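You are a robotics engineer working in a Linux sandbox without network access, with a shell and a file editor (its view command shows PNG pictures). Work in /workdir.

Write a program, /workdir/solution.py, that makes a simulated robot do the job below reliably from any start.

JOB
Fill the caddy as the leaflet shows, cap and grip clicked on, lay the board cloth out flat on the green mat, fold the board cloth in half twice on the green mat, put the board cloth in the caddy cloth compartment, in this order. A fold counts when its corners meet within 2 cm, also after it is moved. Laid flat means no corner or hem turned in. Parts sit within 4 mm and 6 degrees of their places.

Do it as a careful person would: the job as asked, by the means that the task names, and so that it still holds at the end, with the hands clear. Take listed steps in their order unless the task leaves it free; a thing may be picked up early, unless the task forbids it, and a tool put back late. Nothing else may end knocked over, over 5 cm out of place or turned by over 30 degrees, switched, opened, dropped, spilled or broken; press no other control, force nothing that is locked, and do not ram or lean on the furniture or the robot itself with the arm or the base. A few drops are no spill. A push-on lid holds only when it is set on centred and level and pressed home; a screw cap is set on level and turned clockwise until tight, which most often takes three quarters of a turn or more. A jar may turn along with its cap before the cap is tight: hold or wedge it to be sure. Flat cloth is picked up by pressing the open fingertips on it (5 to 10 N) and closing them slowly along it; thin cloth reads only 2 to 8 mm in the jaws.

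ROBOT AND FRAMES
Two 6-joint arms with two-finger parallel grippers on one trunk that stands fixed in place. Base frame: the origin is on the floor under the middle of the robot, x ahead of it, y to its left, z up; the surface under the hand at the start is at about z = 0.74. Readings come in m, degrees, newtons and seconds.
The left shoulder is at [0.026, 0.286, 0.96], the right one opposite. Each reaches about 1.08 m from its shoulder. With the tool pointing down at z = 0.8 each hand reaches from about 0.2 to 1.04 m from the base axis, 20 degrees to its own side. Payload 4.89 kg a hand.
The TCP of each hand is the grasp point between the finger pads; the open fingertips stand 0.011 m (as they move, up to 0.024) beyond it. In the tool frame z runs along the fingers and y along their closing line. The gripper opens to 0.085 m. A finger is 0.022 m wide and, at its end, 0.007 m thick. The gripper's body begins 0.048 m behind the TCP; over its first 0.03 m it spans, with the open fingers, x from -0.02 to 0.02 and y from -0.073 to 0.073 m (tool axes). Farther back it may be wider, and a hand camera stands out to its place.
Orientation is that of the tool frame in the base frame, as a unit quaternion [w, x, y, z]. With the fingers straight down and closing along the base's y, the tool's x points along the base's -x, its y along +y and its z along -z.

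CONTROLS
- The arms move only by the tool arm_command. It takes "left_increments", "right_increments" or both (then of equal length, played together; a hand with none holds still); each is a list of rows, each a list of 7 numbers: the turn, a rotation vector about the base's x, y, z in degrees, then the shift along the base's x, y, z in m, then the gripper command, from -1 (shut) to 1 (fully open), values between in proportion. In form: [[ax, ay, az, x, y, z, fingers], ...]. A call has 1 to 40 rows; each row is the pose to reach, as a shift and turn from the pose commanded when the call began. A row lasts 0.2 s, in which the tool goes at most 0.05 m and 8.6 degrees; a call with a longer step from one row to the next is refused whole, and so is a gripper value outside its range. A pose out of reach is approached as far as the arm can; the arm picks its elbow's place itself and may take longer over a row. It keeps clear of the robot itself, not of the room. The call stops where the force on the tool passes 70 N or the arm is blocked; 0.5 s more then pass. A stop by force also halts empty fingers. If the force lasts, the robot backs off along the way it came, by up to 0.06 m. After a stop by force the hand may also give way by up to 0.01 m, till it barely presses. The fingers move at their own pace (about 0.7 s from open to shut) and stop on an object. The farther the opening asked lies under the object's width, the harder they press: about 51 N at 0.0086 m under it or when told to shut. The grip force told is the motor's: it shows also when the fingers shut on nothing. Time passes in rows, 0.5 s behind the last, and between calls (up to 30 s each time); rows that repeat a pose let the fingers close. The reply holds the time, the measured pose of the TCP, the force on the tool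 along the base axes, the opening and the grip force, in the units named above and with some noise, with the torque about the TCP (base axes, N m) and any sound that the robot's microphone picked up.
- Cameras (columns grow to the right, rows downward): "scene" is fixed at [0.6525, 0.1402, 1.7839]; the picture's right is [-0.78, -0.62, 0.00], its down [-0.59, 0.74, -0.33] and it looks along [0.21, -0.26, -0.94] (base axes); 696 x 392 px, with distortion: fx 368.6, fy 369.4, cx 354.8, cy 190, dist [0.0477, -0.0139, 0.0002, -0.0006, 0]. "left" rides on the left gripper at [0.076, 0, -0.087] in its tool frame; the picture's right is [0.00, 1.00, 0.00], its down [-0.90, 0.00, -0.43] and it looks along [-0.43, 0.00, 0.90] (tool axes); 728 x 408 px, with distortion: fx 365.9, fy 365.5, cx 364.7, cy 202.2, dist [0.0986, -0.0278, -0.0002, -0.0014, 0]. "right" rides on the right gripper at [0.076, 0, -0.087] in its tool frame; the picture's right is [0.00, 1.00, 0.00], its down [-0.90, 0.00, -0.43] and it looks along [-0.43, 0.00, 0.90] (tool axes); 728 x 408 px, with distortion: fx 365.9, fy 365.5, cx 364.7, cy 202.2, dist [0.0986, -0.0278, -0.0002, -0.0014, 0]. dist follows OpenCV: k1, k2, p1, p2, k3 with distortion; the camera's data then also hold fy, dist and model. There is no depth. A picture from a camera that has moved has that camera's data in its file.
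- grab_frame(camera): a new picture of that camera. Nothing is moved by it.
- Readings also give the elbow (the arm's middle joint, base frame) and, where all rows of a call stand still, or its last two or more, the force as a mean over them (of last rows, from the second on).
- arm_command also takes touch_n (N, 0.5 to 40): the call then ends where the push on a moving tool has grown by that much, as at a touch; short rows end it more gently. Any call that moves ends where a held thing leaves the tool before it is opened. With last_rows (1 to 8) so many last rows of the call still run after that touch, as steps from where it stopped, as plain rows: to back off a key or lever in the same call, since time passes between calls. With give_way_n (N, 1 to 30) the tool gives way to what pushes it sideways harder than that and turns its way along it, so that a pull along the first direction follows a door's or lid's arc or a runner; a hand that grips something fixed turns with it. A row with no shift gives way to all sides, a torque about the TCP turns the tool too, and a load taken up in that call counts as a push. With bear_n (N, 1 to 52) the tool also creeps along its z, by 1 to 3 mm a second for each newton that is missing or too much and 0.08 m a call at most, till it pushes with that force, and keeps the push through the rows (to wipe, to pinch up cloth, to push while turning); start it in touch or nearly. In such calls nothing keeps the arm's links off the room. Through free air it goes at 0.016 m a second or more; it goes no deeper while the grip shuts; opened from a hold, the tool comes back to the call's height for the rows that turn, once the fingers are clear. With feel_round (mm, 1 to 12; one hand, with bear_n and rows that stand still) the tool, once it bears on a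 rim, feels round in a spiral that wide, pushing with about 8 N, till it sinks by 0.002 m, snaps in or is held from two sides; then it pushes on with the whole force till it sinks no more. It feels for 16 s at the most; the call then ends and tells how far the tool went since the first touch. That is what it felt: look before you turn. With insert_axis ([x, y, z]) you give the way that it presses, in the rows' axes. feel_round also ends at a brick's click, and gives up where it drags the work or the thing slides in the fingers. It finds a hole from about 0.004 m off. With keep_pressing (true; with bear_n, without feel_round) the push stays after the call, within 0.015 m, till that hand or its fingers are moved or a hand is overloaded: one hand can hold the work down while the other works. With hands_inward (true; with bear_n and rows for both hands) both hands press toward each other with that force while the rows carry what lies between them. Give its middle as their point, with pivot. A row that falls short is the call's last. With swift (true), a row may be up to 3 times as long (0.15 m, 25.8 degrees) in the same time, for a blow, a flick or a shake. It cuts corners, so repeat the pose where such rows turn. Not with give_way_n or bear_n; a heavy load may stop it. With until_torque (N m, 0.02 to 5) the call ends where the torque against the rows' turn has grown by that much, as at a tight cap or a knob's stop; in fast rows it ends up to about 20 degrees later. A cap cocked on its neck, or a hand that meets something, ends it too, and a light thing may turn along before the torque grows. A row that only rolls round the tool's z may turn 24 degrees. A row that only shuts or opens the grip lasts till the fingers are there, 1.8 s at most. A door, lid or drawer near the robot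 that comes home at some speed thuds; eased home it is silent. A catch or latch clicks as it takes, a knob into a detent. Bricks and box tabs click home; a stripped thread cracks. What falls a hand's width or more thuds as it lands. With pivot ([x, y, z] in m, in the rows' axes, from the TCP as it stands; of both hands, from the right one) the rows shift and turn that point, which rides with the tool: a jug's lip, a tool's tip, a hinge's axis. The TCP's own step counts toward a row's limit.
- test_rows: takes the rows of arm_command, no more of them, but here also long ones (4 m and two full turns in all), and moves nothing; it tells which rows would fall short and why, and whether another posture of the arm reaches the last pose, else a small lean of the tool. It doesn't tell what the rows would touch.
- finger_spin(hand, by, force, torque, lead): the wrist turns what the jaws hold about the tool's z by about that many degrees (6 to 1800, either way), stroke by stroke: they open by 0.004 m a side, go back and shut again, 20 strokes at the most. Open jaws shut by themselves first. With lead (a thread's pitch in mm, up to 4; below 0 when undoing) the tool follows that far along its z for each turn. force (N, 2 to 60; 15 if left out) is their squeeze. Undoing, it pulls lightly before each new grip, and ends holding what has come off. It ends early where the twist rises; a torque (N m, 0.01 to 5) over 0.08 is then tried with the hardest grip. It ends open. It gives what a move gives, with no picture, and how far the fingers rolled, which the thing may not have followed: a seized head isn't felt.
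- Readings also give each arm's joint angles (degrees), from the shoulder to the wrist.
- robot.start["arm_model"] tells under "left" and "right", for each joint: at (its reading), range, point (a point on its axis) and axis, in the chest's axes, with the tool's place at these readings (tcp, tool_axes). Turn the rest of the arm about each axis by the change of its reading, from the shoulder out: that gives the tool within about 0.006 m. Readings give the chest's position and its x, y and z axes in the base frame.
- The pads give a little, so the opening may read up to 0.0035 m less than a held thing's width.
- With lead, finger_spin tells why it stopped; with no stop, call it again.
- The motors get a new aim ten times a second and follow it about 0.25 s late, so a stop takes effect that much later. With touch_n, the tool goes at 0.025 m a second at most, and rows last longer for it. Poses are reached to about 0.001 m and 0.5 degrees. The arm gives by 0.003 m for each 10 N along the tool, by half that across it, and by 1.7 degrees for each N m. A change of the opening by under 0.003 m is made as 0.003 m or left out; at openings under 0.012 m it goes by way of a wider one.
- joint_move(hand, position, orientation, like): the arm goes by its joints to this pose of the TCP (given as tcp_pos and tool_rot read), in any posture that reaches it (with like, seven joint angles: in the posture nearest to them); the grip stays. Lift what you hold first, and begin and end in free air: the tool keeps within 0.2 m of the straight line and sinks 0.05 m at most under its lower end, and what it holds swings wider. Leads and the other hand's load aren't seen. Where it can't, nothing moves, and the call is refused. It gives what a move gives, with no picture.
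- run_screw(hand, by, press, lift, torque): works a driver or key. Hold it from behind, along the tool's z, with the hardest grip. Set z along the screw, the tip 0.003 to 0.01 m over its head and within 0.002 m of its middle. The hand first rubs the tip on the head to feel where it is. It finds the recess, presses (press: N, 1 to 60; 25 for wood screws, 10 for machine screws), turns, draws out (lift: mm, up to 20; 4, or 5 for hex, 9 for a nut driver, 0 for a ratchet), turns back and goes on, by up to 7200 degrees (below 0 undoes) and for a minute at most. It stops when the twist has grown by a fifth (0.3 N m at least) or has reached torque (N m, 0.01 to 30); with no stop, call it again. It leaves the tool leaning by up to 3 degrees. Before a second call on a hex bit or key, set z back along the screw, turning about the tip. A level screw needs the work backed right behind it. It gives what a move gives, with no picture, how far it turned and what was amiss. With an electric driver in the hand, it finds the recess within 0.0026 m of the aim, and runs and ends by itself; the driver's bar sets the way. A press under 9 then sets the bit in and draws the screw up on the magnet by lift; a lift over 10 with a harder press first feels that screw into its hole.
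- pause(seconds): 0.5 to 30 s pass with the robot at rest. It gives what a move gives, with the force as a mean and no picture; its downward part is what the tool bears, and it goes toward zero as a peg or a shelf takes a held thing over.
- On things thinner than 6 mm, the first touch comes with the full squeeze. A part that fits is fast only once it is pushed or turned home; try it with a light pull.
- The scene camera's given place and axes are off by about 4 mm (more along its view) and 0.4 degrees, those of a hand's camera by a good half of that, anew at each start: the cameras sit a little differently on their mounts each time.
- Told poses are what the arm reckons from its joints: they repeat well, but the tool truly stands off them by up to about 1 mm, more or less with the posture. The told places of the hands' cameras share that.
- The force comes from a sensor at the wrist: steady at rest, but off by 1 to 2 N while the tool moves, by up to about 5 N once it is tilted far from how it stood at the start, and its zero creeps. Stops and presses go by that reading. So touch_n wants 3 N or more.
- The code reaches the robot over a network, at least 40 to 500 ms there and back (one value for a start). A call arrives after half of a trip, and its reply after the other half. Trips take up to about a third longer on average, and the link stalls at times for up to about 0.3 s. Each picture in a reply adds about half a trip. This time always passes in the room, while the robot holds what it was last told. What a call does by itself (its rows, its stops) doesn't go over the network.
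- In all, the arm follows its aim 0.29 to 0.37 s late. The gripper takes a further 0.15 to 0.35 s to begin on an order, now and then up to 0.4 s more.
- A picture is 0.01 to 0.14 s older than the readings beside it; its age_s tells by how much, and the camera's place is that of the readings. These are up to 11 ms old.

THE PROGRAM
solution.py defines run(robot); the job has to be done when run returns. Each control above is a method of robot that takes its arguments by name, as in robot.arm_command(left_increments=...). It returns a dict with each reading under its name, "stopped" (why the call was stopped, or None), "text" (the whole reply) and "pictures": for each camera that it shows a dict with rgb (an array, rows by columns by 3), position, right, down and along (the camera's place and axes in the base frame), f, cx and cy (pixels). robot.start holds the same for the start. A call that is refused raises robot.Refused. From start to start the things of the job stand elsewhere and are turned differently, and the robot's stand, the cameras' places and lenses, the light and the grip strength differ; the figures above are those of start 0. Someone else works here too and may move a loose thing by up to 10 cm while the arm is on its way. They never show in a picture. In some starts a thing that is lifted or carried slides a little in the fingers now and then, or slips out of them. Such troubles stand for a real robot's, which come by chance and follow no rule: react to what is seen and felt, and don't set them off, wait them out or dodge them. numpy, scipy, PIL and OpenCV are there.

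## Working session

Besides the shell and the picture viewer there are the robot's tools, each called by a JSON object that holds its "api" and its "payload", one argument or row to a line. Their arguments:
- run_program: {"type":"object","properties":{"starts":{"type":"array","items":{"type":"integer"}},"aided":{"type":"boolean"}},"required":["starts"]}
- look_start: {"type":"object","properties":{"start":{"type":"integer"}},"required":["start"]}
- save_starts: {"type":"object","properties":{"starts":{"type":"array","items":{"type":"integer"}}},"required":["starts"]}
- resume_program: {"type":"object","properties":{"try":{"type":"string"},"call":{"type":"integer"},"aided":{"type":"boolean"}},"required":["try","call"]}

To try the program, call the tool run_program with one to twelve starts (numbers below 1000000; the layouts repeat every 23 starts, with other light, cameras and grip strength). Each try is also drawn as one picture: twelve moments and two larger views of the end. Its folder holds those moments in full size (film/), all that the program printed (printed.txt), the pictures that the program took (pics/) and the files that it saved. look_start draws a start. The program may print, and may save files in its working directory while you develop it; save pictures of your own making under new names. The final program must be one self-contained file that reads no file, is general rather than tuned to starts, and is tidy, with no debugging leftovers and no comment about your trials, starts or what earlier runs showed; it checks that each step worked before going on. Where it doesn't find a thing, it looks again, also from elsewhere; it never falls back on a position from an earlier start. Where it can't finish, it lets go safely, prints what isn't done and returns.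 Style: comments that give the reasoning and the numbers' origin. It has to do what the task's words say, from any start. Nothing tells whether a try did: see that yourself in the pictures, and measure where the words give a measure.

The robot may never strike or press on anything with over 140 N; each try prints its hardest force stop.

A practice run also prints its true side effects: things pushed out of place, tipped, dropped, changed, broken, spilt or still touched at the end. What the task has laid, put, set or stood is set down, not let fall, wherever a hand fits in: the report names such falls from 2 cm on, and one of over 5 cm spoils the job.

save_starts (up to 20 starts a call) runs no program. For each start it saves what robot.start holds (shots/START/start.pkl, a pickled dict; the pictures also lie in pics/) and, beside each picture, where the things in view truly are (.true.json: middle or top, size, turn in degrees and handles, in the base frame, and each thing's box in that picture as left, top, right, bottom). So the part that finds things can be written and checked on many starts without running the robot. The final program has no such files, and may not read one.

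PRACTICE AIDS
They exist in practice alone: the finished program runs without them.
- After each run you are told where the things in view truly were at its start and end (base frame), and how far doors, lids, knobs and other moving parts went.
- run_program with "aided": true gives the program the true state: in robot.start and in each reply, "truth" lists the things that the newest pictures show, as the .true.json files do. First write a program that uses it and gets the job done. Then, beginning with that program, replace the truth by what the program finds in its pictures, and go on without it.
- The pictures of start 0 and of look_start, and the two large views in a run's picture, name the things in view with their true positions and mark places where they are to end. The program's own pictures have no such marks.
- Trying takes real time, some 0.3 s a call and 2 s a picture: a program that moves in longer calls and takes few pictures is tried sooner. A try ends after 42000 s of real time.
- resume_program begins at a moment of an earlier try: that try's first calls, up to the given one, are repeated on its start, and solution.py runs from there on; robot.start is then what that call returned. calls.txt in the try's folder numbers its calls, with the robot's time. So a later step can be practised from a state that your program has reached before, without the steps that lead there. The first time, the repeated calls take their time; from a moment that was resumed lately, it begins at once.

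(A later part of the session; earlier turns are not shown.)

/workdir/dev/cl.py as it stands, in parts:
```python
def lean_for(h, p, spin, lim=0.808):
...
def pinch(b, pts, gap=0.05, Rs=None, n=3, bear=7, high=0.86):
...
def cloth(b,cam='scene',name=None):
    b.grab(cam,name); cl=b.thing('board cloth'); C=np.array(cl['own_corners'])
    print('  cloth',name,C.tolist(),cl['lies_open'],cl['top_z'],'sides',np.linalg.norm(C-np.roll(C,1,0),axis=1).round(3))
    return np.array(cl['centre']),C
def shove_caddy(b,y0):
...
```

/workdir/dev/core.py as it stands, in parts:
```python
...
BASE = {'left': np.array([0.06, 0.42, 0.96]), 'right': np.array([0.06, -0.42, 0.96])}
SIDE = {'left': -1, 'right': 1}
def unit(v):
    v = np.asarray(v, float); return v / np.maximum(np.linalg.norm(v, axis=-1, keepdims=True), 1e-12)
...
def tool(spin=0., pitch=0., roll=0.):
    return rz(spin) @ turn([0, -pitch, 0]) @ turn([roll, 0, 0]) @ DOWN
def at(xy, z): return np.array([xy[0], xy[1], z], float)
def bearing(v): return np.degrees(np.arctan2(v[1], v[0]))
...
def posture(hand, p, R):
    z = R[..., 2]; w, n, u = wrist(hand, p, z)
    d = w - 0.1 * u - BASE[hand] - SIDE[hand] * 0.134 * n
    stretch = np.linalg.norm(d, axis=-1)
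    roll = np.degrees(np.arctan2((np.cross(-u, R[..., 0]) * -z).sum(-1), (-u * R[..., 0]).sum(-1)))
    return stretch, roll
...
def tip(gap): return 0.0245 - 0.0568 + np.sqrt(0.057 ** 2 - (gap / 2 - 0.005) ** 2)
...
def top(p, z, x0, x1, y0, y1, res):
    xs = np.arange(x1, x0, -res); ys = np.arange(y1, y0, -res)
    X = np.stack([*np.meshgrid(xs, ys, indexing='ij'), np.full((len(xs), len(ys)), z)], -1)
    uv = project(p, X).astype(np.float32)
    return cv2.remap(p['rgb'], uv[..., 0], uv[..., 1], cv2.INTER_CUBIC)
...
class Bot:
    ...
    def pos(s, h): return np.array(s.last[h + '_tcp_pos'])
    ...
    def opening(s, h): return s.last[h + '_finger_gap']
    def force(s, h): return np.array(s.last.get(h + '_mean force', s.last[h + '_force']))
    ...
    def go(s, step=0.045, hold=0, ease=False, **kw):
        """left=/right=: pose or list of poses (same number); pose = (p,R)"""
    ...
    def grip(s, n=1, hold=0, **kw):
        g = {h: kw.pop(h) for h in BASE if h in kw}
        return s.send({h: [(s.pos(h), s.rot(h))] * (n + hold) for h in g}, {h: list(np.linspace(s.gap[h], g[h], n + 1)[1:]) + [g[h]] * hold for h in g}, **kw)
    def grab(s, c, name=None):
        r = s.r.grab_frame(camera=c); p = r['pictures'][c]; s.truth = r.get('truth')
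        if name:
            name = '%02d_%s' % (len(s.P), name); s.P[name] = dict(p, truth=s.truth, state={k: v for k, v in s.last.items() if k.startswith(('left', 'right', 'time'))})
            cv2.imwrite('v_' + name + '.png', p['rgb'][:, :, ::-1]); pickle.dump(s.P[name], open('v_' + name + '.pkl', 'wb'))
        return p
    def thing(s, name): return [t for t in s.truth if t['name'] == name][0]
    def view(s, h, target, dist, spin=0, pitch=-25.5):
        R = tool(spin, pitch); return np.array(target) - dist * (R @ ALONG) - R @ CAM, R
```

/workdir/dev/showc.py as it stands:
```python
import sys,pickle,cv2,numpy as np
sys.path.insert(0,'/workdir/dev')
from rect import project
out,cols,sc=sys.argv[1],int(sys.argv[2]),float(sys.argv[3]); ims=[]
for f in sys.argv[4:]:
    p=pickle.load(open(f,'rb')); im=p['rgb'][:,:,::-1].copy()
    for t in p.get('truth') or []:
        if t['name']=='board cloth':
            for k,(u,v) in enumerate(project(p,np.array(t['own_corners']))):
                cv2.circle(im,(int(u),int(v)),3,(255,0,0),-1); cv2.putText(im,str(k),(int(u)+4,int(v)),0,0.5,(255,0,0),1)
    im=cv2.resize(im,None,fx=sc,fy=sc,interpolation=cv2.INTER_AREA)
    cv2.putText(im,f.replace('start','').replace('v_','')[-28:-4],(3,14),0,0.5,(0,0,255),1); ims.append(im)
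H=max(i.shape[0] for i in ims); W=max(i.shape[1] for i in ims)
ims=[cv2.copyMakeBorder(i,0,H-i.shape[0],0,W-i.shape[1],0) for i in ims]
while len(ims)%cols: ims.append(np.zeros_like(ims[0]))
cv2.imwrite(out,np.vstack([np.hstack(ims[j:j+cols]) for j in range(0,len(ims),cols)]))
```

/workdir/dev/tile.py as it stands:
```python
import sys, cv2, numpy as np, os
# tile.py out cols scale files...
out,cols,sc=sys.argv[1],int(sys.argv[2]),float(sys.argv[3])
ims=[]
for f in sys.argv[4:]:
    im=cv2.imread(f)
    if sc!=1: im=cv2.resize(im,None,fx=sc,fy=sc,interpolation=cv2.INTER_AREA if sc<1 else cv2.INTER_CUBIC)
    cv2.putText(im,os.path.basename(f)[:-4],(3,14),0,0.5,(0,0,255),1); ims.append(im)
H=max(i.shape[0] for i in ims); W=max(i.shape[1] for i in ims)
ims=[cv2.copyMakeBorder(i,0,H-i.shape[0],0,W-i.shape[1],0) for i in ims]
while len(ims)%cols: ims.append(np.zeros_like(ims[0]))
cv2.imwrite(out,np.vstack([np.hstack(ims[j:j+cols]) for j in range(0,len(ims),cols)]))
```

{"api": "run_program", "payload": {
  "starts": [9,7,17,0,2,10,18,19,21],
  "aided": true
}}

```text
start 9: the program ran to its end; ended at 52 s after 13 calls; force stops 0; side effects: none; picture: runs/008_start9/film.png
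truly, at the start (base frame, m): kit caddy middle [0.881, -0.304, 0.758], turned -89.0 degrees; kit pen middle [0.945, -0.528, 0.812], turned -90.0 degrees; kit pen middle [0.945, -0.436, 0.812], turned -90.0 degrees; kit pen middle [0.945, -0.574, 0.812], turned -90.0 degrees; kit pen middle [0.945, -0.482, 0.812], turned -90.0 degrees; cleaner bottle middle [0.956, -0.623, 0.798], turned 35.0 degrees; eraser pad middle [0.653, -0.49, 0.751], turned -156.0 degrees; spray cap middle [1.027, -0.49, 0.755], turned 69.0 degrees; eraser grip middle [0.789, -0.506, 0.751], turned -138.0 degrees; board cloth middle [0.882, 0.263, 0.758], its own corners [[0.772, 0.229, 0.742], [0.879, 0.228, 0.741], [0.927, 0.386, 0.745], [0.921, 0.161, 0.743]], 30% lying open; green mat top [0.835, 0.008, 0.742], turned -90.0 degrees; caddy cloth compartment top [0.829, -0.305, 0.744], turned -89.0 degrees
truly, at the end (base frame, m): kit caddy middle [0.881, -0.304, 0.758], turned -89.0 degrees; kit pen middle [0.945, -0.528, 0.812], turned -90.0 degrees; kit pen middle [0.945, -0.436, 0.812], turned -90.0 degrees; kit pen middle [0.945, -0.574, 0.812], turned -90.0 degrees; kit pen middle [0.945, -0.482, 0.812], turned -90.0 degrees; cleaner bottle middle [0.956, -0.623, 0.798], turned 35.0 degrees; eraser pad middle [0.653, -0.49, 0.751], turned -156.0 degrees; spray cap middle [1.027, -0.49, 0.755], turned 69.0 degrees; eraser grip middle [0.789, -0.506, 0.751], turned -138.0 degrees; board cloth middle [0.763, 0.076, 0.75], its own corners [[0.771, 0.247, 0.741], [0.765, 0.07, 0.743], [0.789, -0.057, 0.786], [0.659, 0.149, 0.743]], 43% lying open; green mat top [0.835, 0.008, 0.742], turned -90.0 degrees; caddy cloth compartment top [0.829, -0.305, 0.744], turned -89.0 degrees
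pinched left [0.917  0.3553 0.7645] pitch 0.0 0.0024 [ 0.85 -0.42  6.9 ] 17.1
  cloth laid [[0.771, 0.247, 0.741], [0.765, 0.07, 0.743], [0.789, -0.057, 0.786], [0.659, 0.149, 0.743]] 0.43 0.786 sides [0.149 0.177 0.136 0.247]

start 7: the program ran to its end; ended at 63 s after 18 calls; force stops 0; side effects: none; picture: runs/008_start7/film.png
truly, at the start (base frame, m): kit caddy middle [0.852, -0.168, 0.758], turned 89.0 degrees; kit pen middle [0.945, -0.428, 0.812], turned -90.0 degrees; kit pen middle [0.945, -0.336, 0.812], turned -90.0 degrees; kit pen middle [0.945, -0.474, 0.812], turned -90.0 degrees; kit pen middle [0.945, -0.382, 0.812], turned -90.0 degrees; cleaner bottle middle [0.76, -0.556, 0.798], turned 147.0 degrees; eraser pad middle [0.667, -0.383, 0.751], turned -44.0 degrees; spray cap middle [0.872, -0.501, 0.755], turned 79.0 degrees; eraser grip middle [0.817, -0.414, 0.751], turned -89.0 degrees; board cloth middle [0.788, 0.344, 0.759], its own corners [[0.676, 0.307, 0.741], [0.779, 0.323, 0.741], [0.885, 0.449, 0.741], [0.791, 0.267, 0.744]], 26% lying open; green mat top [0.835, 0.108, 0.742], turned -90.0 degrees; caddy cloth compartment top [0.904, -0.169, 0.744], turned 89.0 degrees
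truly, at the end (base frame, m): kit caddy middle [0.772, -0.2, 0.758], turned 89.0 degrees; kit pen middle [0.945, -0.428, 0.812], turned -90.0 degrees; kit pen middle [0.945, -0.336, 0.812], turned -90.0 degrees; kit pen middle [0.945, -0.474, 0.812], turned -90.0 degrees; kit pen middle [0.945, -0.382, 0.812], turned -90.0 degrees; cleaner bottle middle [0.76, -0.556, 0.798], turned 147.0 degrees; eraser pad middle [0.667, -0.383, 0.751], turned -44.0 degrees; spray cap middle [0.872, -0.501, 0.755], turned 79.0 degrees; eraser grip middle [0.817, -0.414, 0.751], turned -89.0 degrees; board cloth middle [0.779, 0.18, 0.749], its own corners [[0.754, 0.366, 0.741], [0.777, 0.179, 0.743], [0.756, 0.002, 0.783], [0.679, 0.258, 0.744]], 45% lying open; green mat top [0.835, 0.108, 0.742], turned -90.0 degrees; caddy cloth compartment top [0.824, -0.201, 0.744], turned 89.0 degrees
wall 0.004 [-0.18  0.36  0.64]
slid [1.1 0.8 0.2] [-0.09, -0.51, -0.17]
pinched left [0.8643 0.4253 0.7654] pitch 0.0 0.0025 [ 0.24 -1.72  7.09] 28.6
  cloth laid [[0.754, 0.366, 0.741], [0.777, 0.179, 0.743], [0.756, 0.002, 0.783], [0.679, 0.258, 0.744]] 0.45 0.783 sides [0.132 0.188 0.183 0.27 ]

start 17: the program ran to its end; ended at 62 s after 18 calls; force stops 0; side effects: none; picture: runs/008_start17/film.png
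truly, at the start (base frame, m): kit caddy middle [0.802, -0.192, 0.759], turned -113.0 degrees; kit pen middle [0.945, -0.478, 0.812], turned -90.0 degrees; kit pen middle [0.945, -0.386, 0.812], turned -90.0 degrees; kit pen middle [0.945, -0.524, 0.812], turned -90.0 degrees; kit pen middle [0.945, -0.432, 0.812], turned -90.0 degrees; cleaner bottle middle [0.94, -0.602, 0.798], turned -160.0 degrees; eraser pad middle [0.636, -0.46, 0.751], turned 87.0 degrees; spray cap middle [0.831, -0.431, 0.755], turned -4.0 degrees; eraser grip middle [0.78, -0.587, 0.751], turned 138.0 degrees; board cloth middle [0.86, 0.245, 0.763], its own corners [[0.778, 0.173, 0.745], [0.845, 0.239, 0.741], [0.872, 0.368, 0.742], [0.866, 0.179, 0.743]], 19% lying open; green mat top [0.835, 0.058, 0.742], turned -90.0 degrees; caddy cloth compartment top [0.755, -0.171, 0.745], turned -113.0 degrees
truly, at the end (base frame, m): kit caddy middle [0.772, -0.295, 0.758], turned -112.0 degrees; kit pen middle [0.945, -0.478, 0.812], turned -90.0 degrees; kit pen middle [0.945, -0.386, 0.812], turned -90.0 degrees; kit pen middle [0.945, -0.524, 0.812], turned -90.0 degrees; kit pen middle [0.945, -0.432, 0.812], turned -90.0 degrees; cleaner bottle middle [0.94, -0.602, 0.798], turned -160.0 degrees; eraser pad middle [0.636, -0.46, 0.751], turned 87.0 degrees; spray cap middle [0.826, -0.444, 0.755], turned -6.0 degrees; eraser grip middle [0.78, -0.587, 0.751], turned 138.0 degrees; board cloth middle [0.786, 0.107, 0.752], its own corners [[0.799, 0.277, 0.741], [0.732, 0.164, 0.751], [0.765, -0.007, 0.781], [0.816, 0.102, 0.743]], 42% lying open; green mat top [0.835, 0.058, 0.742], turned -90.0 degrees; caddy cloth compartment top [0.724, -0.276, 0.744], turned -112.0 degrees
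wall 0.004 [-0.89 -0.06  0.71]
slid [-0.1  0.7  0.3] [0.09, -0.15, 0.27]
pinched left [0.8692 0.3364 0.7661] pitch 0.0 0.0029 [ 0.98 -0.14  6.96] 28.7
  cloth laid [[0.799, 0.277, 0.741], [0.732, 0.164, 0.751], [0.765, -0.007, 0.781], [0.816, 0.102, 0.743]] 0.42 0.785 sides [0.176 0.132 0.177 0.126]

start 0: the program ran to its end; ended at 90 s after 32 calls; force stops 0; side effects: none; picture: runs/008_start0/film.png
truly, at the start (base frame, m): kit caddy middle [0.789, -0.145, 0.76], turned -145.0 degrees; kit pen middle [0.945, -0.478, 0.812], turned -90.0 degrees; kit pen middle [0.945, -0.386, 0.812], turned -90.0 degrees; kit pen middle [0.945, -0.524, 0.812], turned -90.0 degrees; kit pen middle [0.945, -0.432, 0.812], turned -90.0 degrees; cleaner bottle middle [0.655, -0.416, 0.798], turned 12.0 degrees; eraser pad middle [1.045, -0.431, 0.751], turned 72.0 degrees; spray cap middle [0.698, -0.48, 0.755], turned 83.0 degrees; eraser grip middle [0.811, -0.456, 0.751], turned -10.0 degrees; board cloth middle [0.79, 0.314, 0.761], its own corners [[0.676, 0.291, 0.743], [0.779, 0.32, 0.741], [0.885, 0.412, 0.741], [0.739, 0.26, 0.794]], 20% lying open; green mat top [0.835, 0.058, 0.742], turned -90.0 degrees; caddy cloth compartment top [0.759, -0.103, 0.746], turned -145.0 degrees
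truly, at the end (base frame, m): kit caddy middle [0.755, -0.314, 0.758], turned -136.0 degrees; kit pen middle [0.945, -0.478, 0.812], turned -90.0 degrees; kit pen middle [0.945, -0.386, 0.812], turned -90.0 degrees; kit pen middle [0.945, -0.524, 0.812], turned -90.0 degrees; kit pen middle [0.945, -0.432, 0.812], turned -90.0 degrees; cleaner bottle middle [0.658, -0.5, 0.76], turned 2.0 degrees; eraser pad middle [1.045, -0.431, 0.751], turned 72.0 degrees; spray cap middle [0.698, -0.48, 0.755], turned 83.0 degrees; eraser grip middle [0.824, -0.503, 0.751], turned 37.0 degrees; board cloth middle [0.772, 0.338, 0.757], its own corners [[0.673, 0.275, 0.745], [0.765, 0.331, 0.741], [0.809, 0.462, 0.741], [0.731, 0.29, 0.789]], 21% lying open; green mat top [0.835, 0.058, 0.742], turned -90.0 degrees; caddy cloth compartment top [0.719, -0.277, 0.744], turned -136.0 degrees
wall 0.004 [-0.11 -1.23 -0.21]
slid [-3.5  4.3 -0.3] [0.17, -0.03, 1.27]
pinched left [0.8632 0.3887 0.7656] pitch 0.0 0.0 [ 0.61 -1.09  7.05] 30.8
  cloth None [[0.674, 0.286, 0.744], [0.775, 0.322, 0.741], [0.86, 0.428, 0.741], [0.733, 0.282, 0.795]] 0.21 0.799 sides [0.078 0.107 0.136 0.201]
pinched left [0.8326 0.4    0.7659] pitch 0.0 0.0004 [ 0.36 -0.91  7.13] 42.0
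  cloth None [[0.673, 0.281, 0.744], [0.77, 0.326, 0.741], [0.835, 0.444, 0.741], [0.73, 0.286, 0.791]] 0.2 0.796 sides [0.074 0.107 0.135 0.196]
pinched left [0.8007 0.4083 0.7663] pitch 0.0 0.0 [ 0.75 -1.1   7.04] 53.6
  cloth None [[0.673, 0.275, 0.745], [0.765, 0.331, 0.741], [0.809, 0.462, 0.741], [0.731, 0.29, 0.789]] 0.21 0.794 sides [0.074 0.108 0.138 0.195]
  cloth laid [[0.673, 0.275, 0.745], [0.765, 0.331, 0.741], [0.809, 0.462, 0.741], [0.731, 0.29, 0.789]] 0.21 0.794 sides [0.074 0.108 0.138 0.195]

start 2: the program ran to its end; ended at 60 s after 18 calls; force stops 0; side effects: none; picture: runs/008_start2/film.png
truly, at the start (base frame, m): kit caddy middle [0.76, -0.118, 0.759], turned -177.0 degrees; kit pen middle [0.945, -0.428, 0.812], turned -90.0 degrees; kit pen middle [0.945, -0.336, 0.812], turned -90.0 degrees; kit pen middle [0.945, -0.474, 0.812], turned -90.0 degrees; kit pen middle [0.945, -0.382, 0.812], turned -90.0 degrees; cleaner bottle middle [0.968, -0.253, 0.798], turned -42.0 degrees; eraser pad middle [0.825, -0.399, 0.751], turned -119.0 degrees; spray cap middle [1.024, -0.455, 0.755], turned 141.0 degrees; eraser grip middle [0.737, -0.581, 0.751], turned 166.0 degrees; board cloth middle [0.87, 0.356, 0.76], its own corners [[0.759, 0.319, 0.741], [0.872, 0.333, 0.741], [0.947, 0.454, 0.741], [0.874, 0.292, 0.742]], 23% lying open; green mat top [0.835, 0.108, 0.742], turned -90.0 degrees; caddy cloth compartment top [0.758, -0.066, 0.746], turned -177.0 degrees
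truly, at the end (base frame, m): kit caddy middle [0.76, -0.251, 0.758], turned -177.0 degrees; kit pen middle [0.945, -0.428, 0.812], turned -90.0 degrees; kit pen middle [0.945, -0.336, 0.812], turned -90.0 degrees; kit pen middle [0.945, -0.474, 0.812], turned -90.0 degrees; kit pen middle [0.945, -0.382, 0.812], turned -90.0 degrees; cleaner bottle middle [0.968, -0.253, 0.798], turned -42.0 degrees; eraser pad middle [0.821, -0.461, 0.751], turned -125.0 degrees; spray cap middle [1.024, -0.455, 0.755], turned 141.0 degrees; eraser grip middle [0.737, -0.581, 0.751], turned 166.0 degrees; board cloth middle [0.768, 0.184, 0.75], its own corners [[0.702, 0.334, 0.772], [0.836, 0.217, 0.745], [0.826, -0.01, 0.746], [0.792, 0.207, 0.745]], 43% lying open; green mat top [0.835, 0.108, 0.742], turned -90.0 degrees; caddy cloth compartment top [0.757, -0.199, 0.744], turned -177.0 degrees
wall 0.0041 [-0.24  0.15  0.99]
slid [-0.1  0.6  0.2] [0.12, 0.12, 0.1]
pinched left [0.9269 0.4295 0.7656] pitch 0.0 0.002 [ 0.27 -0.68  7.21] 28.9
  cloth laid [[0.702, 0.334, 0.772], [0.836, 0.217, 0.745], [0.826, -0.01, 0.746], [0.792, 0.207, 0.745]] 0.43 0.772 sides [0.158 0.18  0.227 0.22 ]

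start 10: the program ran to its end; ended at 60 s after 18 calls; force stops 0; side effects: none; picture: runs/008_start10/film.png
truly, at the start (base frame, m): kit caddy middle [0.822, -0.1, 0.76], turned -106.0 degrees; kit pen middle [0.945, -0.428, 0.812], turned -90.0 degrees; kit pen middle [0.945, -0.336, 0.812], turned -90.0 degrees; kit pen middle [0.945, -0.474, 0.812], turned -90.0 degrees; kit pen middle [0.945, -0.382, 0.812], turned -90.0 degrees; cleaner bottle middle [1.066, -0.397, 0.798], turned -2.0 degrees; eraser pad middle [0.779, -0.343, 0.751], turned 131.0 degrees; spray cap middle [0.922, -0.547, 0.755], turned 94.0 degrees; eraser grip middle [0.724, -0.5, 0.751], turned -1.0 degrees; board cloth middle [0.864, 0.332, 0.757], its own corners [[0.749, 0.325, 0.741], [0.843, 0.33, 0.741], [0.994, 0.404, 0.741], [0.862, 0.266, 0.743]], 27% lying open; green mat top [0.835, 0.108, 0.742], turned -90.0 degrees; caddy cloth compartment top [0.772, -0.085, 0.746], turned -106.0 degrees
truly, at the end (base frame, m): kit caddy middle [0.771, -0.232, 0.758], turned -105.0 degrees; kit pen middle [0.945, -0.428, 0.812], turned -90.0 degrees; kit pen middle [0.945, -0.336, 0.812], turned -90.0 degrees; kit pen middle [0.945, -0.474, 0.812], turned -90.0 degrees; kit pen middle [0.945, -0.382, 0.812], turned -90.0 degrees; cleaner bottle middle [1.066, -0.397, 0.798], turned -2.0 degrees; eraser pad middle [0.774, -0.376, 0.751], turned 154.0 degrees; spray cap middle [0.922, -0.547, 0.755], turned 94.0 degrees; eraser grip middle [0.724, -0.5, 0.751], turned -1.0 degrees; board cloth middle [0.759, 0.165, 0.75], its own corners [[0.748, 0.348, 0.741], [0.705, 0.219, 0.753], [0.79, 0.059, 0.761], [0.721, 0.239, 0.75]], 39% lying open; green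 mat top [0.835, 0.108, 0.742], turned -90.0 degrees; caddy cloth compartment top [0.721, -0.218, 0.744], turned -105.0 degrees
wall 0.0041 [-0.05 -0.07  0.28]
slid [ 0.3  1.4 -0.1] [-0.05, 0.02, 0.28]
pinched left [0.9667 0.3882 0.7653] pitch 0.0 0.0024 [ 0.35 -1.05  6.93] 25.9
  cloth laid [[0.748, 0.348, 0.741], [0.705, 0.219, 0.753], [0.79, 0.059, 0.761], [0.721, 0.239, 0.75]] 0.39 0.783 sides [0.113 0.137 0.181 0.193]

start 18: the program ran to its end; ended at 65 s after 18 calls; force stops 0; side effects: none; picture: runs/008_start18/film.png
truly, at the start (base frame, m): kit caddy middle [0.794, -0.119, 0.759], turned -112.0 degrees; kit pen middle [0.945, -0.428, 0.812], turned -90.0 degrees; kit pen middle [0.945, -0.336, 0.812], turned -90.0 degrees; kit pen middle [0.945, -0.474, 0.812], turned -90.0 degrees; kit pen middle [0.945, -0.382, 0.812], turned -90.0 degrees; cleaner bottle middle [1.045, -0.321, 0.798], turned -108.0 degrees; eraser pad middle [0.74, -0.369, 0.751], turned 91.0 degrees; spray cap middle [1.022, -0.413, 0.755], turned -68.0 degrees; eraser grip middle [0.854, -0.412, 0.751], turned -12.0 degrees; board cloth middle [0.842, 0.327, 0.762], its own corners [[0.782, 0.236, 0.747], [0.821, 0.331, 0.741], [0.87, 0.465, 0.741], [0.839, 0.269, 0.764]], 19% lying open; green mat top [0.835, 0.108, 0.742], turned -90.0 degrees; caddy cloth compartment top [0.746, -0.099, 0.746], turned -112.0 degrees
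truly, at the end (base frame, m): kit caddy middle [0.772, -0.245, 0.758], turned -111.0 degrees; kit pen middle [0.945, -0.428, 0.812], turned -90.0 degrees; kit pen middle [0.945, -0.336, 0.812], turned -90.0 degrees; kit pen middle [0.945, -0.474, 0.812], turned -90.0 degrees; kit pen middle [0.945, -0.382, 0.812], turned -90.0 degrees; cleaner bottle middle [1.045, -0.321, 0.798], turned -108.0 degrees; eraser pad middle [0.726, -0.403, 0.751], turned 87.0 degrees; spray cap middle [1.022, -0.413, 0.755], turned -68.0 degrees; eraser grip middle [0.853, -0.416, 0.751], turned -15.0 degrees; board cloth middle [0.756, 0.172, 0.748], its own corners [[0.69, 0.351, 0.744], [0.816, 0.274, 0.753], [0.768, 0.075, 0.765], [0.786, 0.168, 0.743]], 49% lying open; green mat top [0.835, 0.108, 0.742], turned -90.0 degrees; caddy cloth compartment top [0.723, -0.226, 0.744], turned -111.0 degrees
wall 0.0041 [-0.36 -0.2   0.16]
slid [ 0.7  1.4 -0.3] [0.09, 0.05, 0.31]
pinched left [0.8645 0.434  0.7661] pitch 0.0 0.0024 [0.48 0.03 6.98] 30.6
  cloth laid [[0.69, 0.351, 0.744], [0.816, 0.274, 0.753], [0.768, 0.075, 0.765], [0.786, 0.168, 0.743]] 0.49 0.772 sides [0.207 0.148 0.205 0.097]

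start 19: the program ran to its end; ended at 65 s after 18 calls; force stops 0; side effects: none; picture: runs/008_start19/film.png
truly, at the start (base frame, m): kit caddy middle [0.745, -0.111, 0.76], turned -170.0 degrees; kit pen middle [0.945, -0.428, 0.812], turned -90.0 degrees; kit pen middle [0.945, -0.336, 0.812], turned -90.0 degrees; kit pen middle [0.945, -0.474, 0.812], turned -90.0 degrees; kit pen middle [0.945, -0.382, 0.812], turned -90.0 degrees; cleaner bottle middle [0.865, -0.376, 0.798], turned -69.0 degrees; eraser pad middle [1.04, -0.467, 0.751], turned -120.0 degrees; spray cap middle [0.687, -0.394, 0.755], turned 105.0 degrees; eraser grip middle [0.77, -0.488, 0.751], turned 153.0 degrees; board cloth middle [0.833, 0.367, 0.76], its own corners [[0.729, 0.318, 0.741], [0.835, 0.364, 0.741], [0.917, 0.474, 0.741], [0.836, 0.306, 0.741]], 22% lying open; green mat top [0.835, 0.108, 0.742], turned -90.0 degrees; caddy cloth compartment top [0.735, -0.06, 0.746], turned -170.0 degrees
truly, at the end (base frame, m): kit caddy middle [0.745, -0.262, 0.758], turned -170.0 degrees; kit pen middle [0.945, -0.428, 0.812], turned -90.0 degrees; kit pen middle [0.945, -0.336, 0.812], turned -90.0 degrees; kit pen middle [0.945, -0.474, 0.812], turned -90.0 degrees; kit pen middle [0.945, -0.382, 0.812], turned -90.0 degrees; cleaner bottle middle [0.872, -0.418, 0.798], turned -63.0 degrees; eraser pad middle [1.04, -0.467, 0.751], turned -120.0 degrees; spray cap middle [0.693, -0.443, 0.755], turned 112.0 degrees; eraser grip middle [0.77, -0.488, 0.751], turned 153.0 degrees; board cloth middle [0.784, 0.183, 0.752], its own corners [[0.846, 0.283, 0.743], [0.711, 0.234, 0.744], [0.746, 0.005, 0.771], [0.687, 0.251, 0.743]], 40% lying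 open; green mat top [0.835, 0.108, 0.742], turned -90.0 degrees; caddy cloth compartment top [0.736, -0.211, 0.744], turned -170.0 degrees
wall 0.0041 [-0.55  0.04  0.25]
slid [ 0.7  0.5 -0.6] [0.11, 0.1, 0.12]
pinched left [0.8984 0.4486 0.7658] pitch 0.0 0.0022 [ 1.02 -0.76  6.82] 31.3
  cloth laid [[0.846, 0.283, 0.743], [0.711, 0.234, 0.744], [0.746, 0.005, 0.771], [0.687, 0.251, 0.743]] 0.4 0.778 sides [0.162 0.144 0.233 0.255]

start 21: the program ran to its end; ended at 61 s after 18 calls; force stops 0; side effects: none; picture: runs/008_start21/film.png
truly, at the start (base frame, m): kit caddy middle [0.804, -0.158, 0.759], turned -97.0 degrees; kit pen middle [0.945, -0.478, 0.812], turned -90.0 degrees; kit pen middle [0.945, -0.386, 0.812], turned -90.0 degrees; kit pen middle [0.945, -0.524, 0.812], turned -90.0 degrees; kit pen middle [0.945, -0.432, 0.812], turned -90.0 degrees; cleaner bottle middle [1.039, -0.176, 0.798], turned 113.0 degrees; eraser pad middle [0.782, -0.405, 0.751], turned 174.0 degrees; spray cap middle [0.745, -0.338, 0.755], turned -43.0 degrees; eraser grip middle [0.836, -0.644, 0.751], turned -23.0 degrees; board cloth middle [0.867, 0.278, 0.762], its own corners [[0.743, 0.261, 0.743], [0.884, 0.273, 0.741], [0.904, 0.383, 0.741], [0.884, 0.178, 0.749]], 21% lying open; green mat top [0.835, 0.058, 0.742], turned -90.0 degrees; caddy cloth compartment top [0.753, -0.151, 0.746], turned -97.0 degrees
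truly, at the end (base frame, m): kit caddy middle [0.771, -0.26, 0.758], turned -96.0 degrees; kit pen middle [0.945, -0.478, 0.812], turned -90.0 degrees; kit pen middle [0.945, -0.386, 0.812], turned -90.0 degrees; kit pen middle [0.945, -0.524, 0.812], turned -90.0 degrees; kit pen middle [0.945, -0.432, 0.812], turned -90.0 degrees; cleaner bottle middle [1.039, -0.176, 0.798], turned 113.0 degrees; eraser pad middle [0.782, -0.411, 0.751], turned 179.0 degrees; spray cap middle [0.739, -0.374, 0.755], turned -48.0 degrees; eraser grip middle [0.836, -0.644, 0.751], turned -23.0 degrees; board cloth middle [0.798, 0.09, 0.751], its own corners [[0.772, -0.093, 0.743], [0.692, 0.164, 0.743], [0.818, 0.271, 0.741], [0.715, 0.122, 0.743]], 46% lying open; green mat top [0.835, 0.058, 0.742], turned -90.0 degrees; caddy cloth compartment top [0.719, -0.254, 0.744], turned -96.0 degrees
wall 0.0041 [ 0.17 -0.3   0.35]
slid [0.1 1.  0.3] [0.16, 0.06, 0.23]
pinched left [0.7752 0.2649 0.7659] pitch 0.0 0.0028 [-0.23 -0.23  7.06] 28.3
  cloth laid [[0.772, -0.093, 0.743], [0.692, 0.164, 0.743], [0.818, 0.271, 0.741], [0.715, 0.122, 0.743]] 0.46 0.774 sides [0.222 0.269 0.165 0.181]
```

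```bash
cd /workdir/runs; python3 ../dev/showc.py ../dev/a.png 4 0.56 $(for s in 9 7 17 2 10 18 19 21; do echo 008_start$s/v_*hang.pkl 008_start$s/v_*laid.pkl; done); ls 008_start0/pics
```

```text
000_left.json
000_left.png
000_right.json
000_right.png
000_scene.json
000_scene.png
017_left.json
017_left.png
025_left.json
025_left.png
033_left.json
033_left.png
038_right.json
038_right.png
046_left.json
046_left.png
```

View /workdir/dev/a.png

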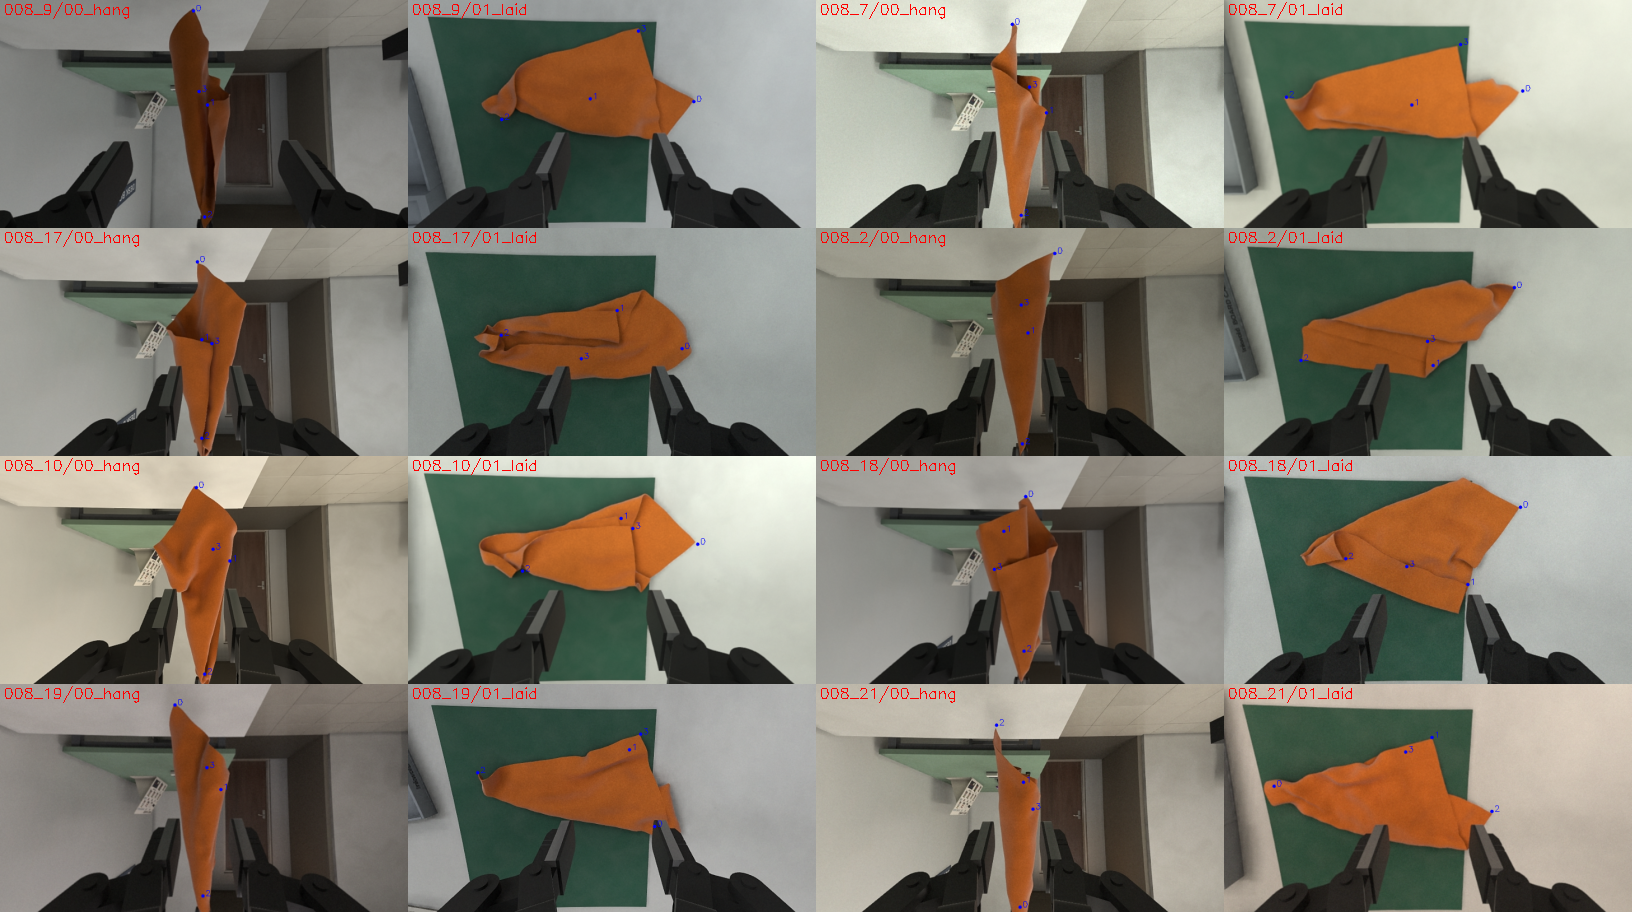

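```bash
cd /workdir/runs; python3 ../dev/tile.py ../dev/a.png 2 0.9 008_start0/pics/0{17,25,33}_left.png 007_start0/v_00*.png 007_start9/v_00*.png 007_start7/v_00*.png
```

```text
(no output)
```

View /workdir/dev/a.png

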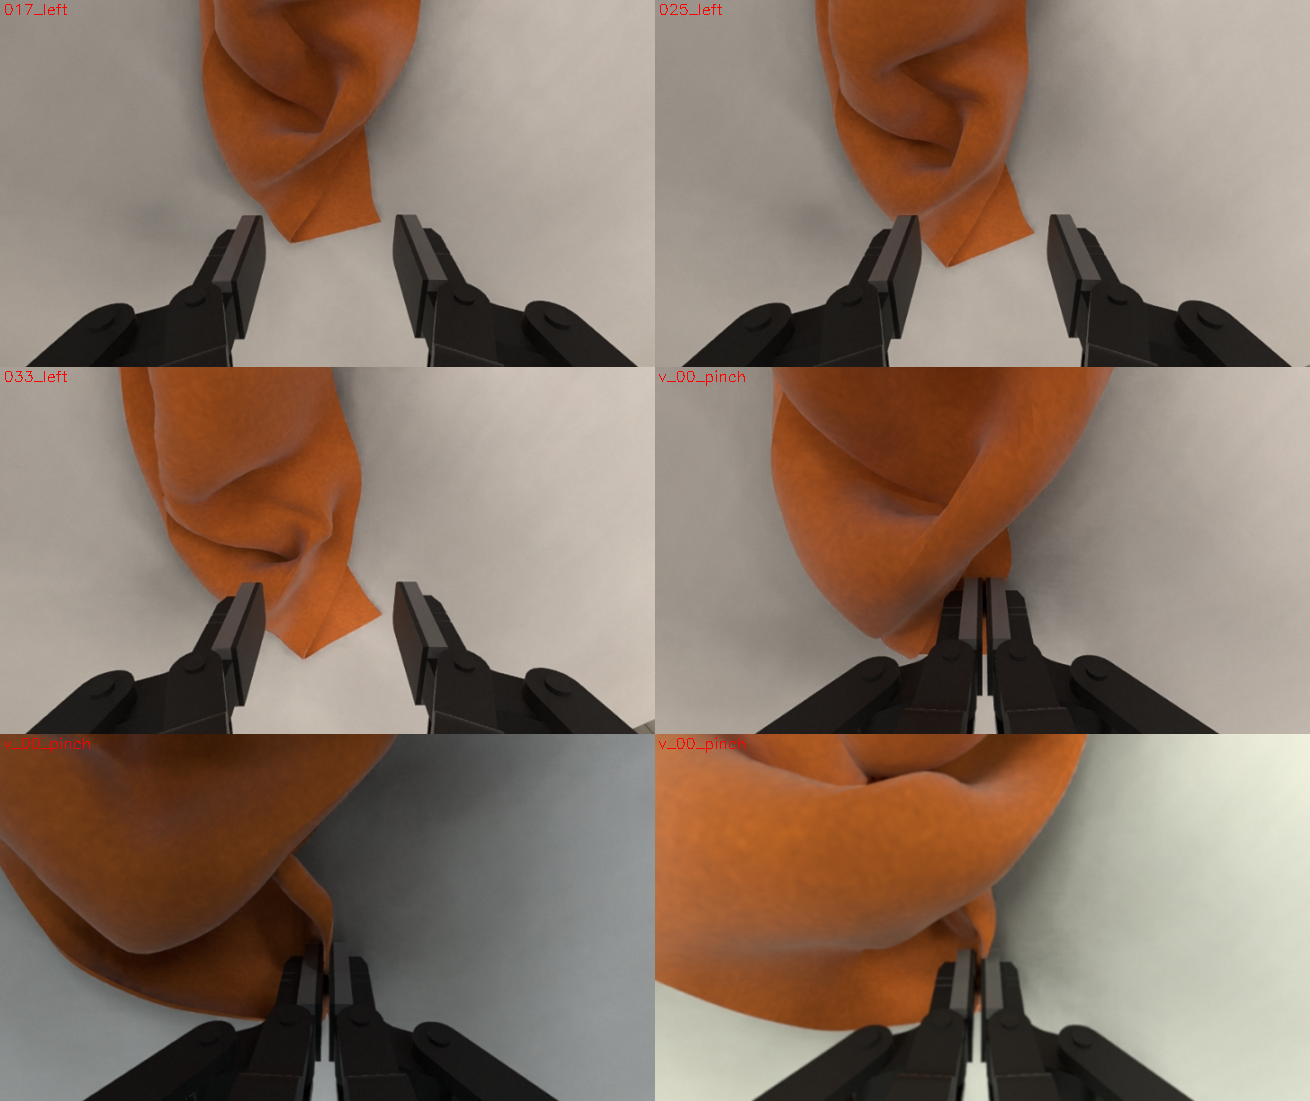

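```bash
cd /workdir; cat >> dev/cl.py <<'E'
def orange(rgb):
    f=cv2.GaussianBlur(rgb.astype(np.float32),(0,0),0.8); r,g,b=f[...,0],f[...,1],f[...,2]
    return ((r-g)>0.13*(r+g+b)+3)&(g>b)
class Top:
    def __init__(s,p,c,half=0.3,z=0.743,res=0.001):
        s.x1,s.y1,s.res=c[0]+half,c[1]+half,res
        s.rgb=top(p,z,c[0]-half,s.x1,c[1]-half,s.y1,res)
    def xy(s,cr): cr=np.asarray(cr,float); return np.stack([s.x1-cr[...,1]*s.res,s.y1-cr[...,0]*s.res],-1)
    def px(s,xy): xy=np.asarray(xy,float); return np.stack([(s.y1-xy[...,1])/s.res,(s.x1-xy[...,0])/s.res],-1)
def outline(T):
    m=cv2.morphologyEx(orange(T.rgb).astype(np.uint8),cv2.MORPH_CLOSE,np.ones((3,3)))
    c=max(cv2.findContours(m,cv2.RETR_EXTERNAL,cv2.CHAIN_APPROX_NONE)[0],key=cv2.contourArea)
    T.mask=np.zeros_like(m); cv2.drawContours(T.mask,[c],-1,1,-1); T.area=T.mask.sum()*T.res**2
    P=T.xy(c[:,0]); P=(np.roll(P,1,0)+P+np.roll(P,-1,0))/3
    if np.sum(P[:,0]*np.roll(P[:,1],-1)-P[:,1]*np.roll(P[:,0],-1))<0: P=P[::-1]
    s=np.r_[0,np.cumsum(np.linalg.norm(np.roll(P,-1,0)-P,axis=1))]; t=np.arange(0,s[-1],0.001)
    P=np.vstack([P,P[:1]]); T.P=P=np.stack([np.interp(t,s,P[:,0]),np.interp(t,s,P[:,1])],1)
    a,b_=np.roll(P,22,0)-P,np.roll(P,-22,0)-P
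    ang=np.degrees(np.arctan2(b_[:,0]*a[:,1]-b_[:,1]*a[:,0],(a*b_).sum(1)))%360
    out=[]
    for i in np.argsort(ang):
        if ang[i]>150: break
        if ang[i]>ang[np.arange(i-15,i+16)%len(P)].min(): continue
        u=unit(P[(i-28)%len(P)]-P[(i-5)%len(P)]); v=unit(P[(i+28)%len(P)]-P[(i+5)%len(P)])
        out.append(dict(p=P[i],i=i,angle=float(ang[i]),into=unit(unit(a[i])+unit(b_[i])),u=u,v=v))
    T.corners=out
    return T
def look_cloth(b,h,c,name,hgt=0.42):
    best=None
    for sp in range(-160,161,20):
        for pitch in (-25,-15,-5):
            p,R=b.view(h,at(c,0.74),hgt,sp,pitch); st,roll=posture(h,p,R)
            if st<0.80 and abs(roll)<165:
                cost=(pitch+25)*3+abs(roll)*0.1
                if best is None or cost<best[0]: best=(cost,p,R)
    b.gap[h]=0.085
    b.go(**{h:[(at(b.pos(h),max(b.pos(h)[2],0.88)),None),best[1:]]},hold=1)
    p=b.grab(h,name); T=outline(Top(p,c))
    im=T.rgb[:,:,::-1].copy(); cl=b.thing('board cloth'); T.C=np.array(cl['own_corners'])
    for k,q in enumerate(T.px(T.C[:,:2])): cv2.circle(im,tuple(map(int,q)),3,(255,0,0),-1); cv2.putText(im,str(k),(int(q[0])+4,int(q[1])),0,0.5,(255,0,0),1)
    for k in T.corners: q=T.px(k['p']-0.02*k['into']); cv2.putText(im,'%d'%k['angle'],(int(q[0])-10,int(q[1])+4),0,0.45,(0,0,0),1)
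    cv2.putText(im,'%s area %.4f open %.2f'%(name,T.area,cl['lies_open']),(5,585),0,0.6,(0,0,255),2)
    cv2.imwrite('t_%02d_%s.png'%(len(b.P)-1,name),im)
    print('  ',name,'area %.4f'%T.area,'open',cl['lies_open'],'top',cl['top_z'],'sides',np.linalg.norm(T.C-np.roll(T.C,1,0),axis=1).round(3))
    return T
PARK={'left':([0.55,0.55,1.02],tool()),'right':([0.55,-0.45,1.02],tool())}
def radial(h,p,lean):
    a=bearing((p-BASE[h])[:2])-SIDE[h]*8
    return tool(a,lean)
def tips(p,R,gap=0.0): return (np.array(p)-tip(gap)*R[:,2],R)
E
cat > dev/e6.py <<'E'
def stretch_lay(b,y0,var):
    L,Rr='left','right'
    b.go(**{h:(b.pos(h)+[0,0,0.06],None) for h in BASE},step=0.03)
    w=np.linalg.norm(b.pos(L)-b.pos(Rr))
    sp={L:-45,Rr:45}
    b.go(**{h:([0.76,y0-SIDE[h]*min(w,0.2)/2,1.1],tool(sp[h]*0.5,10)) for h in BASE},step=0.035)
    b.go(**{h:(b.pos(h)+[0,-SIDE[h]*0.1,0],None) for h in BASE},touch_n=3)
    w=b.pos(L)[1]-b.pos(Rr)[1]; print('stretch',w,b.force(L),b.force(Rr),b.opening(L),b.opening(Rr)); w-=0.006
    cloth(b,'scene','hang')
    pose=lambda h,x,z,s,lean: tips([x,y0-SIDE[h]*w/2,z],tool(s,lean))
    b.go(**{h:[pose(h,0.975,1.05,SIDE[h]*15,45)] for h in BASE},step=0.03,hold=3,ease=True)
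    b.go(**{h:[pose(h,0.965,0.98,SIDE[h]*15,45),pose(h,0.85,0.83,sp[h]*0.7,25),pose(h,0.74,0.76,sp[h],10),pose(h,0.69,0.748,sp[h],0)] for h in BASE},step=0.025,hold=1)
    cloth(b,'scene','low')
    if var==0:
        b.grip(left=0.05,right=0.05,n=3)
    else:
        for h in BASE:
            b.go(**{h:(b.pos(h)-[0,0,0.015],None)},touch_n=3)
            b.grip(**{h:0.05},n=3,bear_n=3)
    b.go(**{h:(b.pos(h)+[0,0,0.12],None) for h in BASE})
def run(robot):
    b=Bot(robot); t0=time.time()
    y0=b.thing('green mat')['top'][1]
    cl=b.thing('board cloth'); c=np.array(cl['centre'])
    shove_caddy(b,y0)
    b.go(right=PARK['right'])
    T=look_cloth(b,'left',c,'heap',0.36)
    k=min(T.corners,key=lambda k:np.linalg.norm(k['p']-T.C[2,:2]))
    k2=min(T.corners,key=lambda k:np.linalg.norm(k['p']-T.C[3,:2]))
    # bring both within reach: left first
    pinch(b,{'left':(k['p']+0.03*k['into'],bearing(k['into']))},gap=0.045,Rs={'left':tool(np.clip(bearing(k['into']),-160,160))})
    q=k2['p']+0.03*k2['into']
    best=None
    for dev in (0,15,-15,30,-30,45,-45,60,-60,90):
        R=lean_for('right',at(q,0.80),bearing(k2['into'])+dev)
        if R is not None: break
    print('dev',dev)
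    pinch(b,{'right':(q,0)},gap=0.045,Rs={'right':R})
    var=int(robot.start['pictures']['scene']['position'][0]*1e4)%2; print('var',var)
    stretch_lay(b,y0,var)
    b.go(right=PARK['right'])
    T=look_cloth(b,'left',[0.82,y0],'laid')
E
cat dev/core.py dev/cl.py dev/e6.py > solution.py
```

```text
(no output)
```

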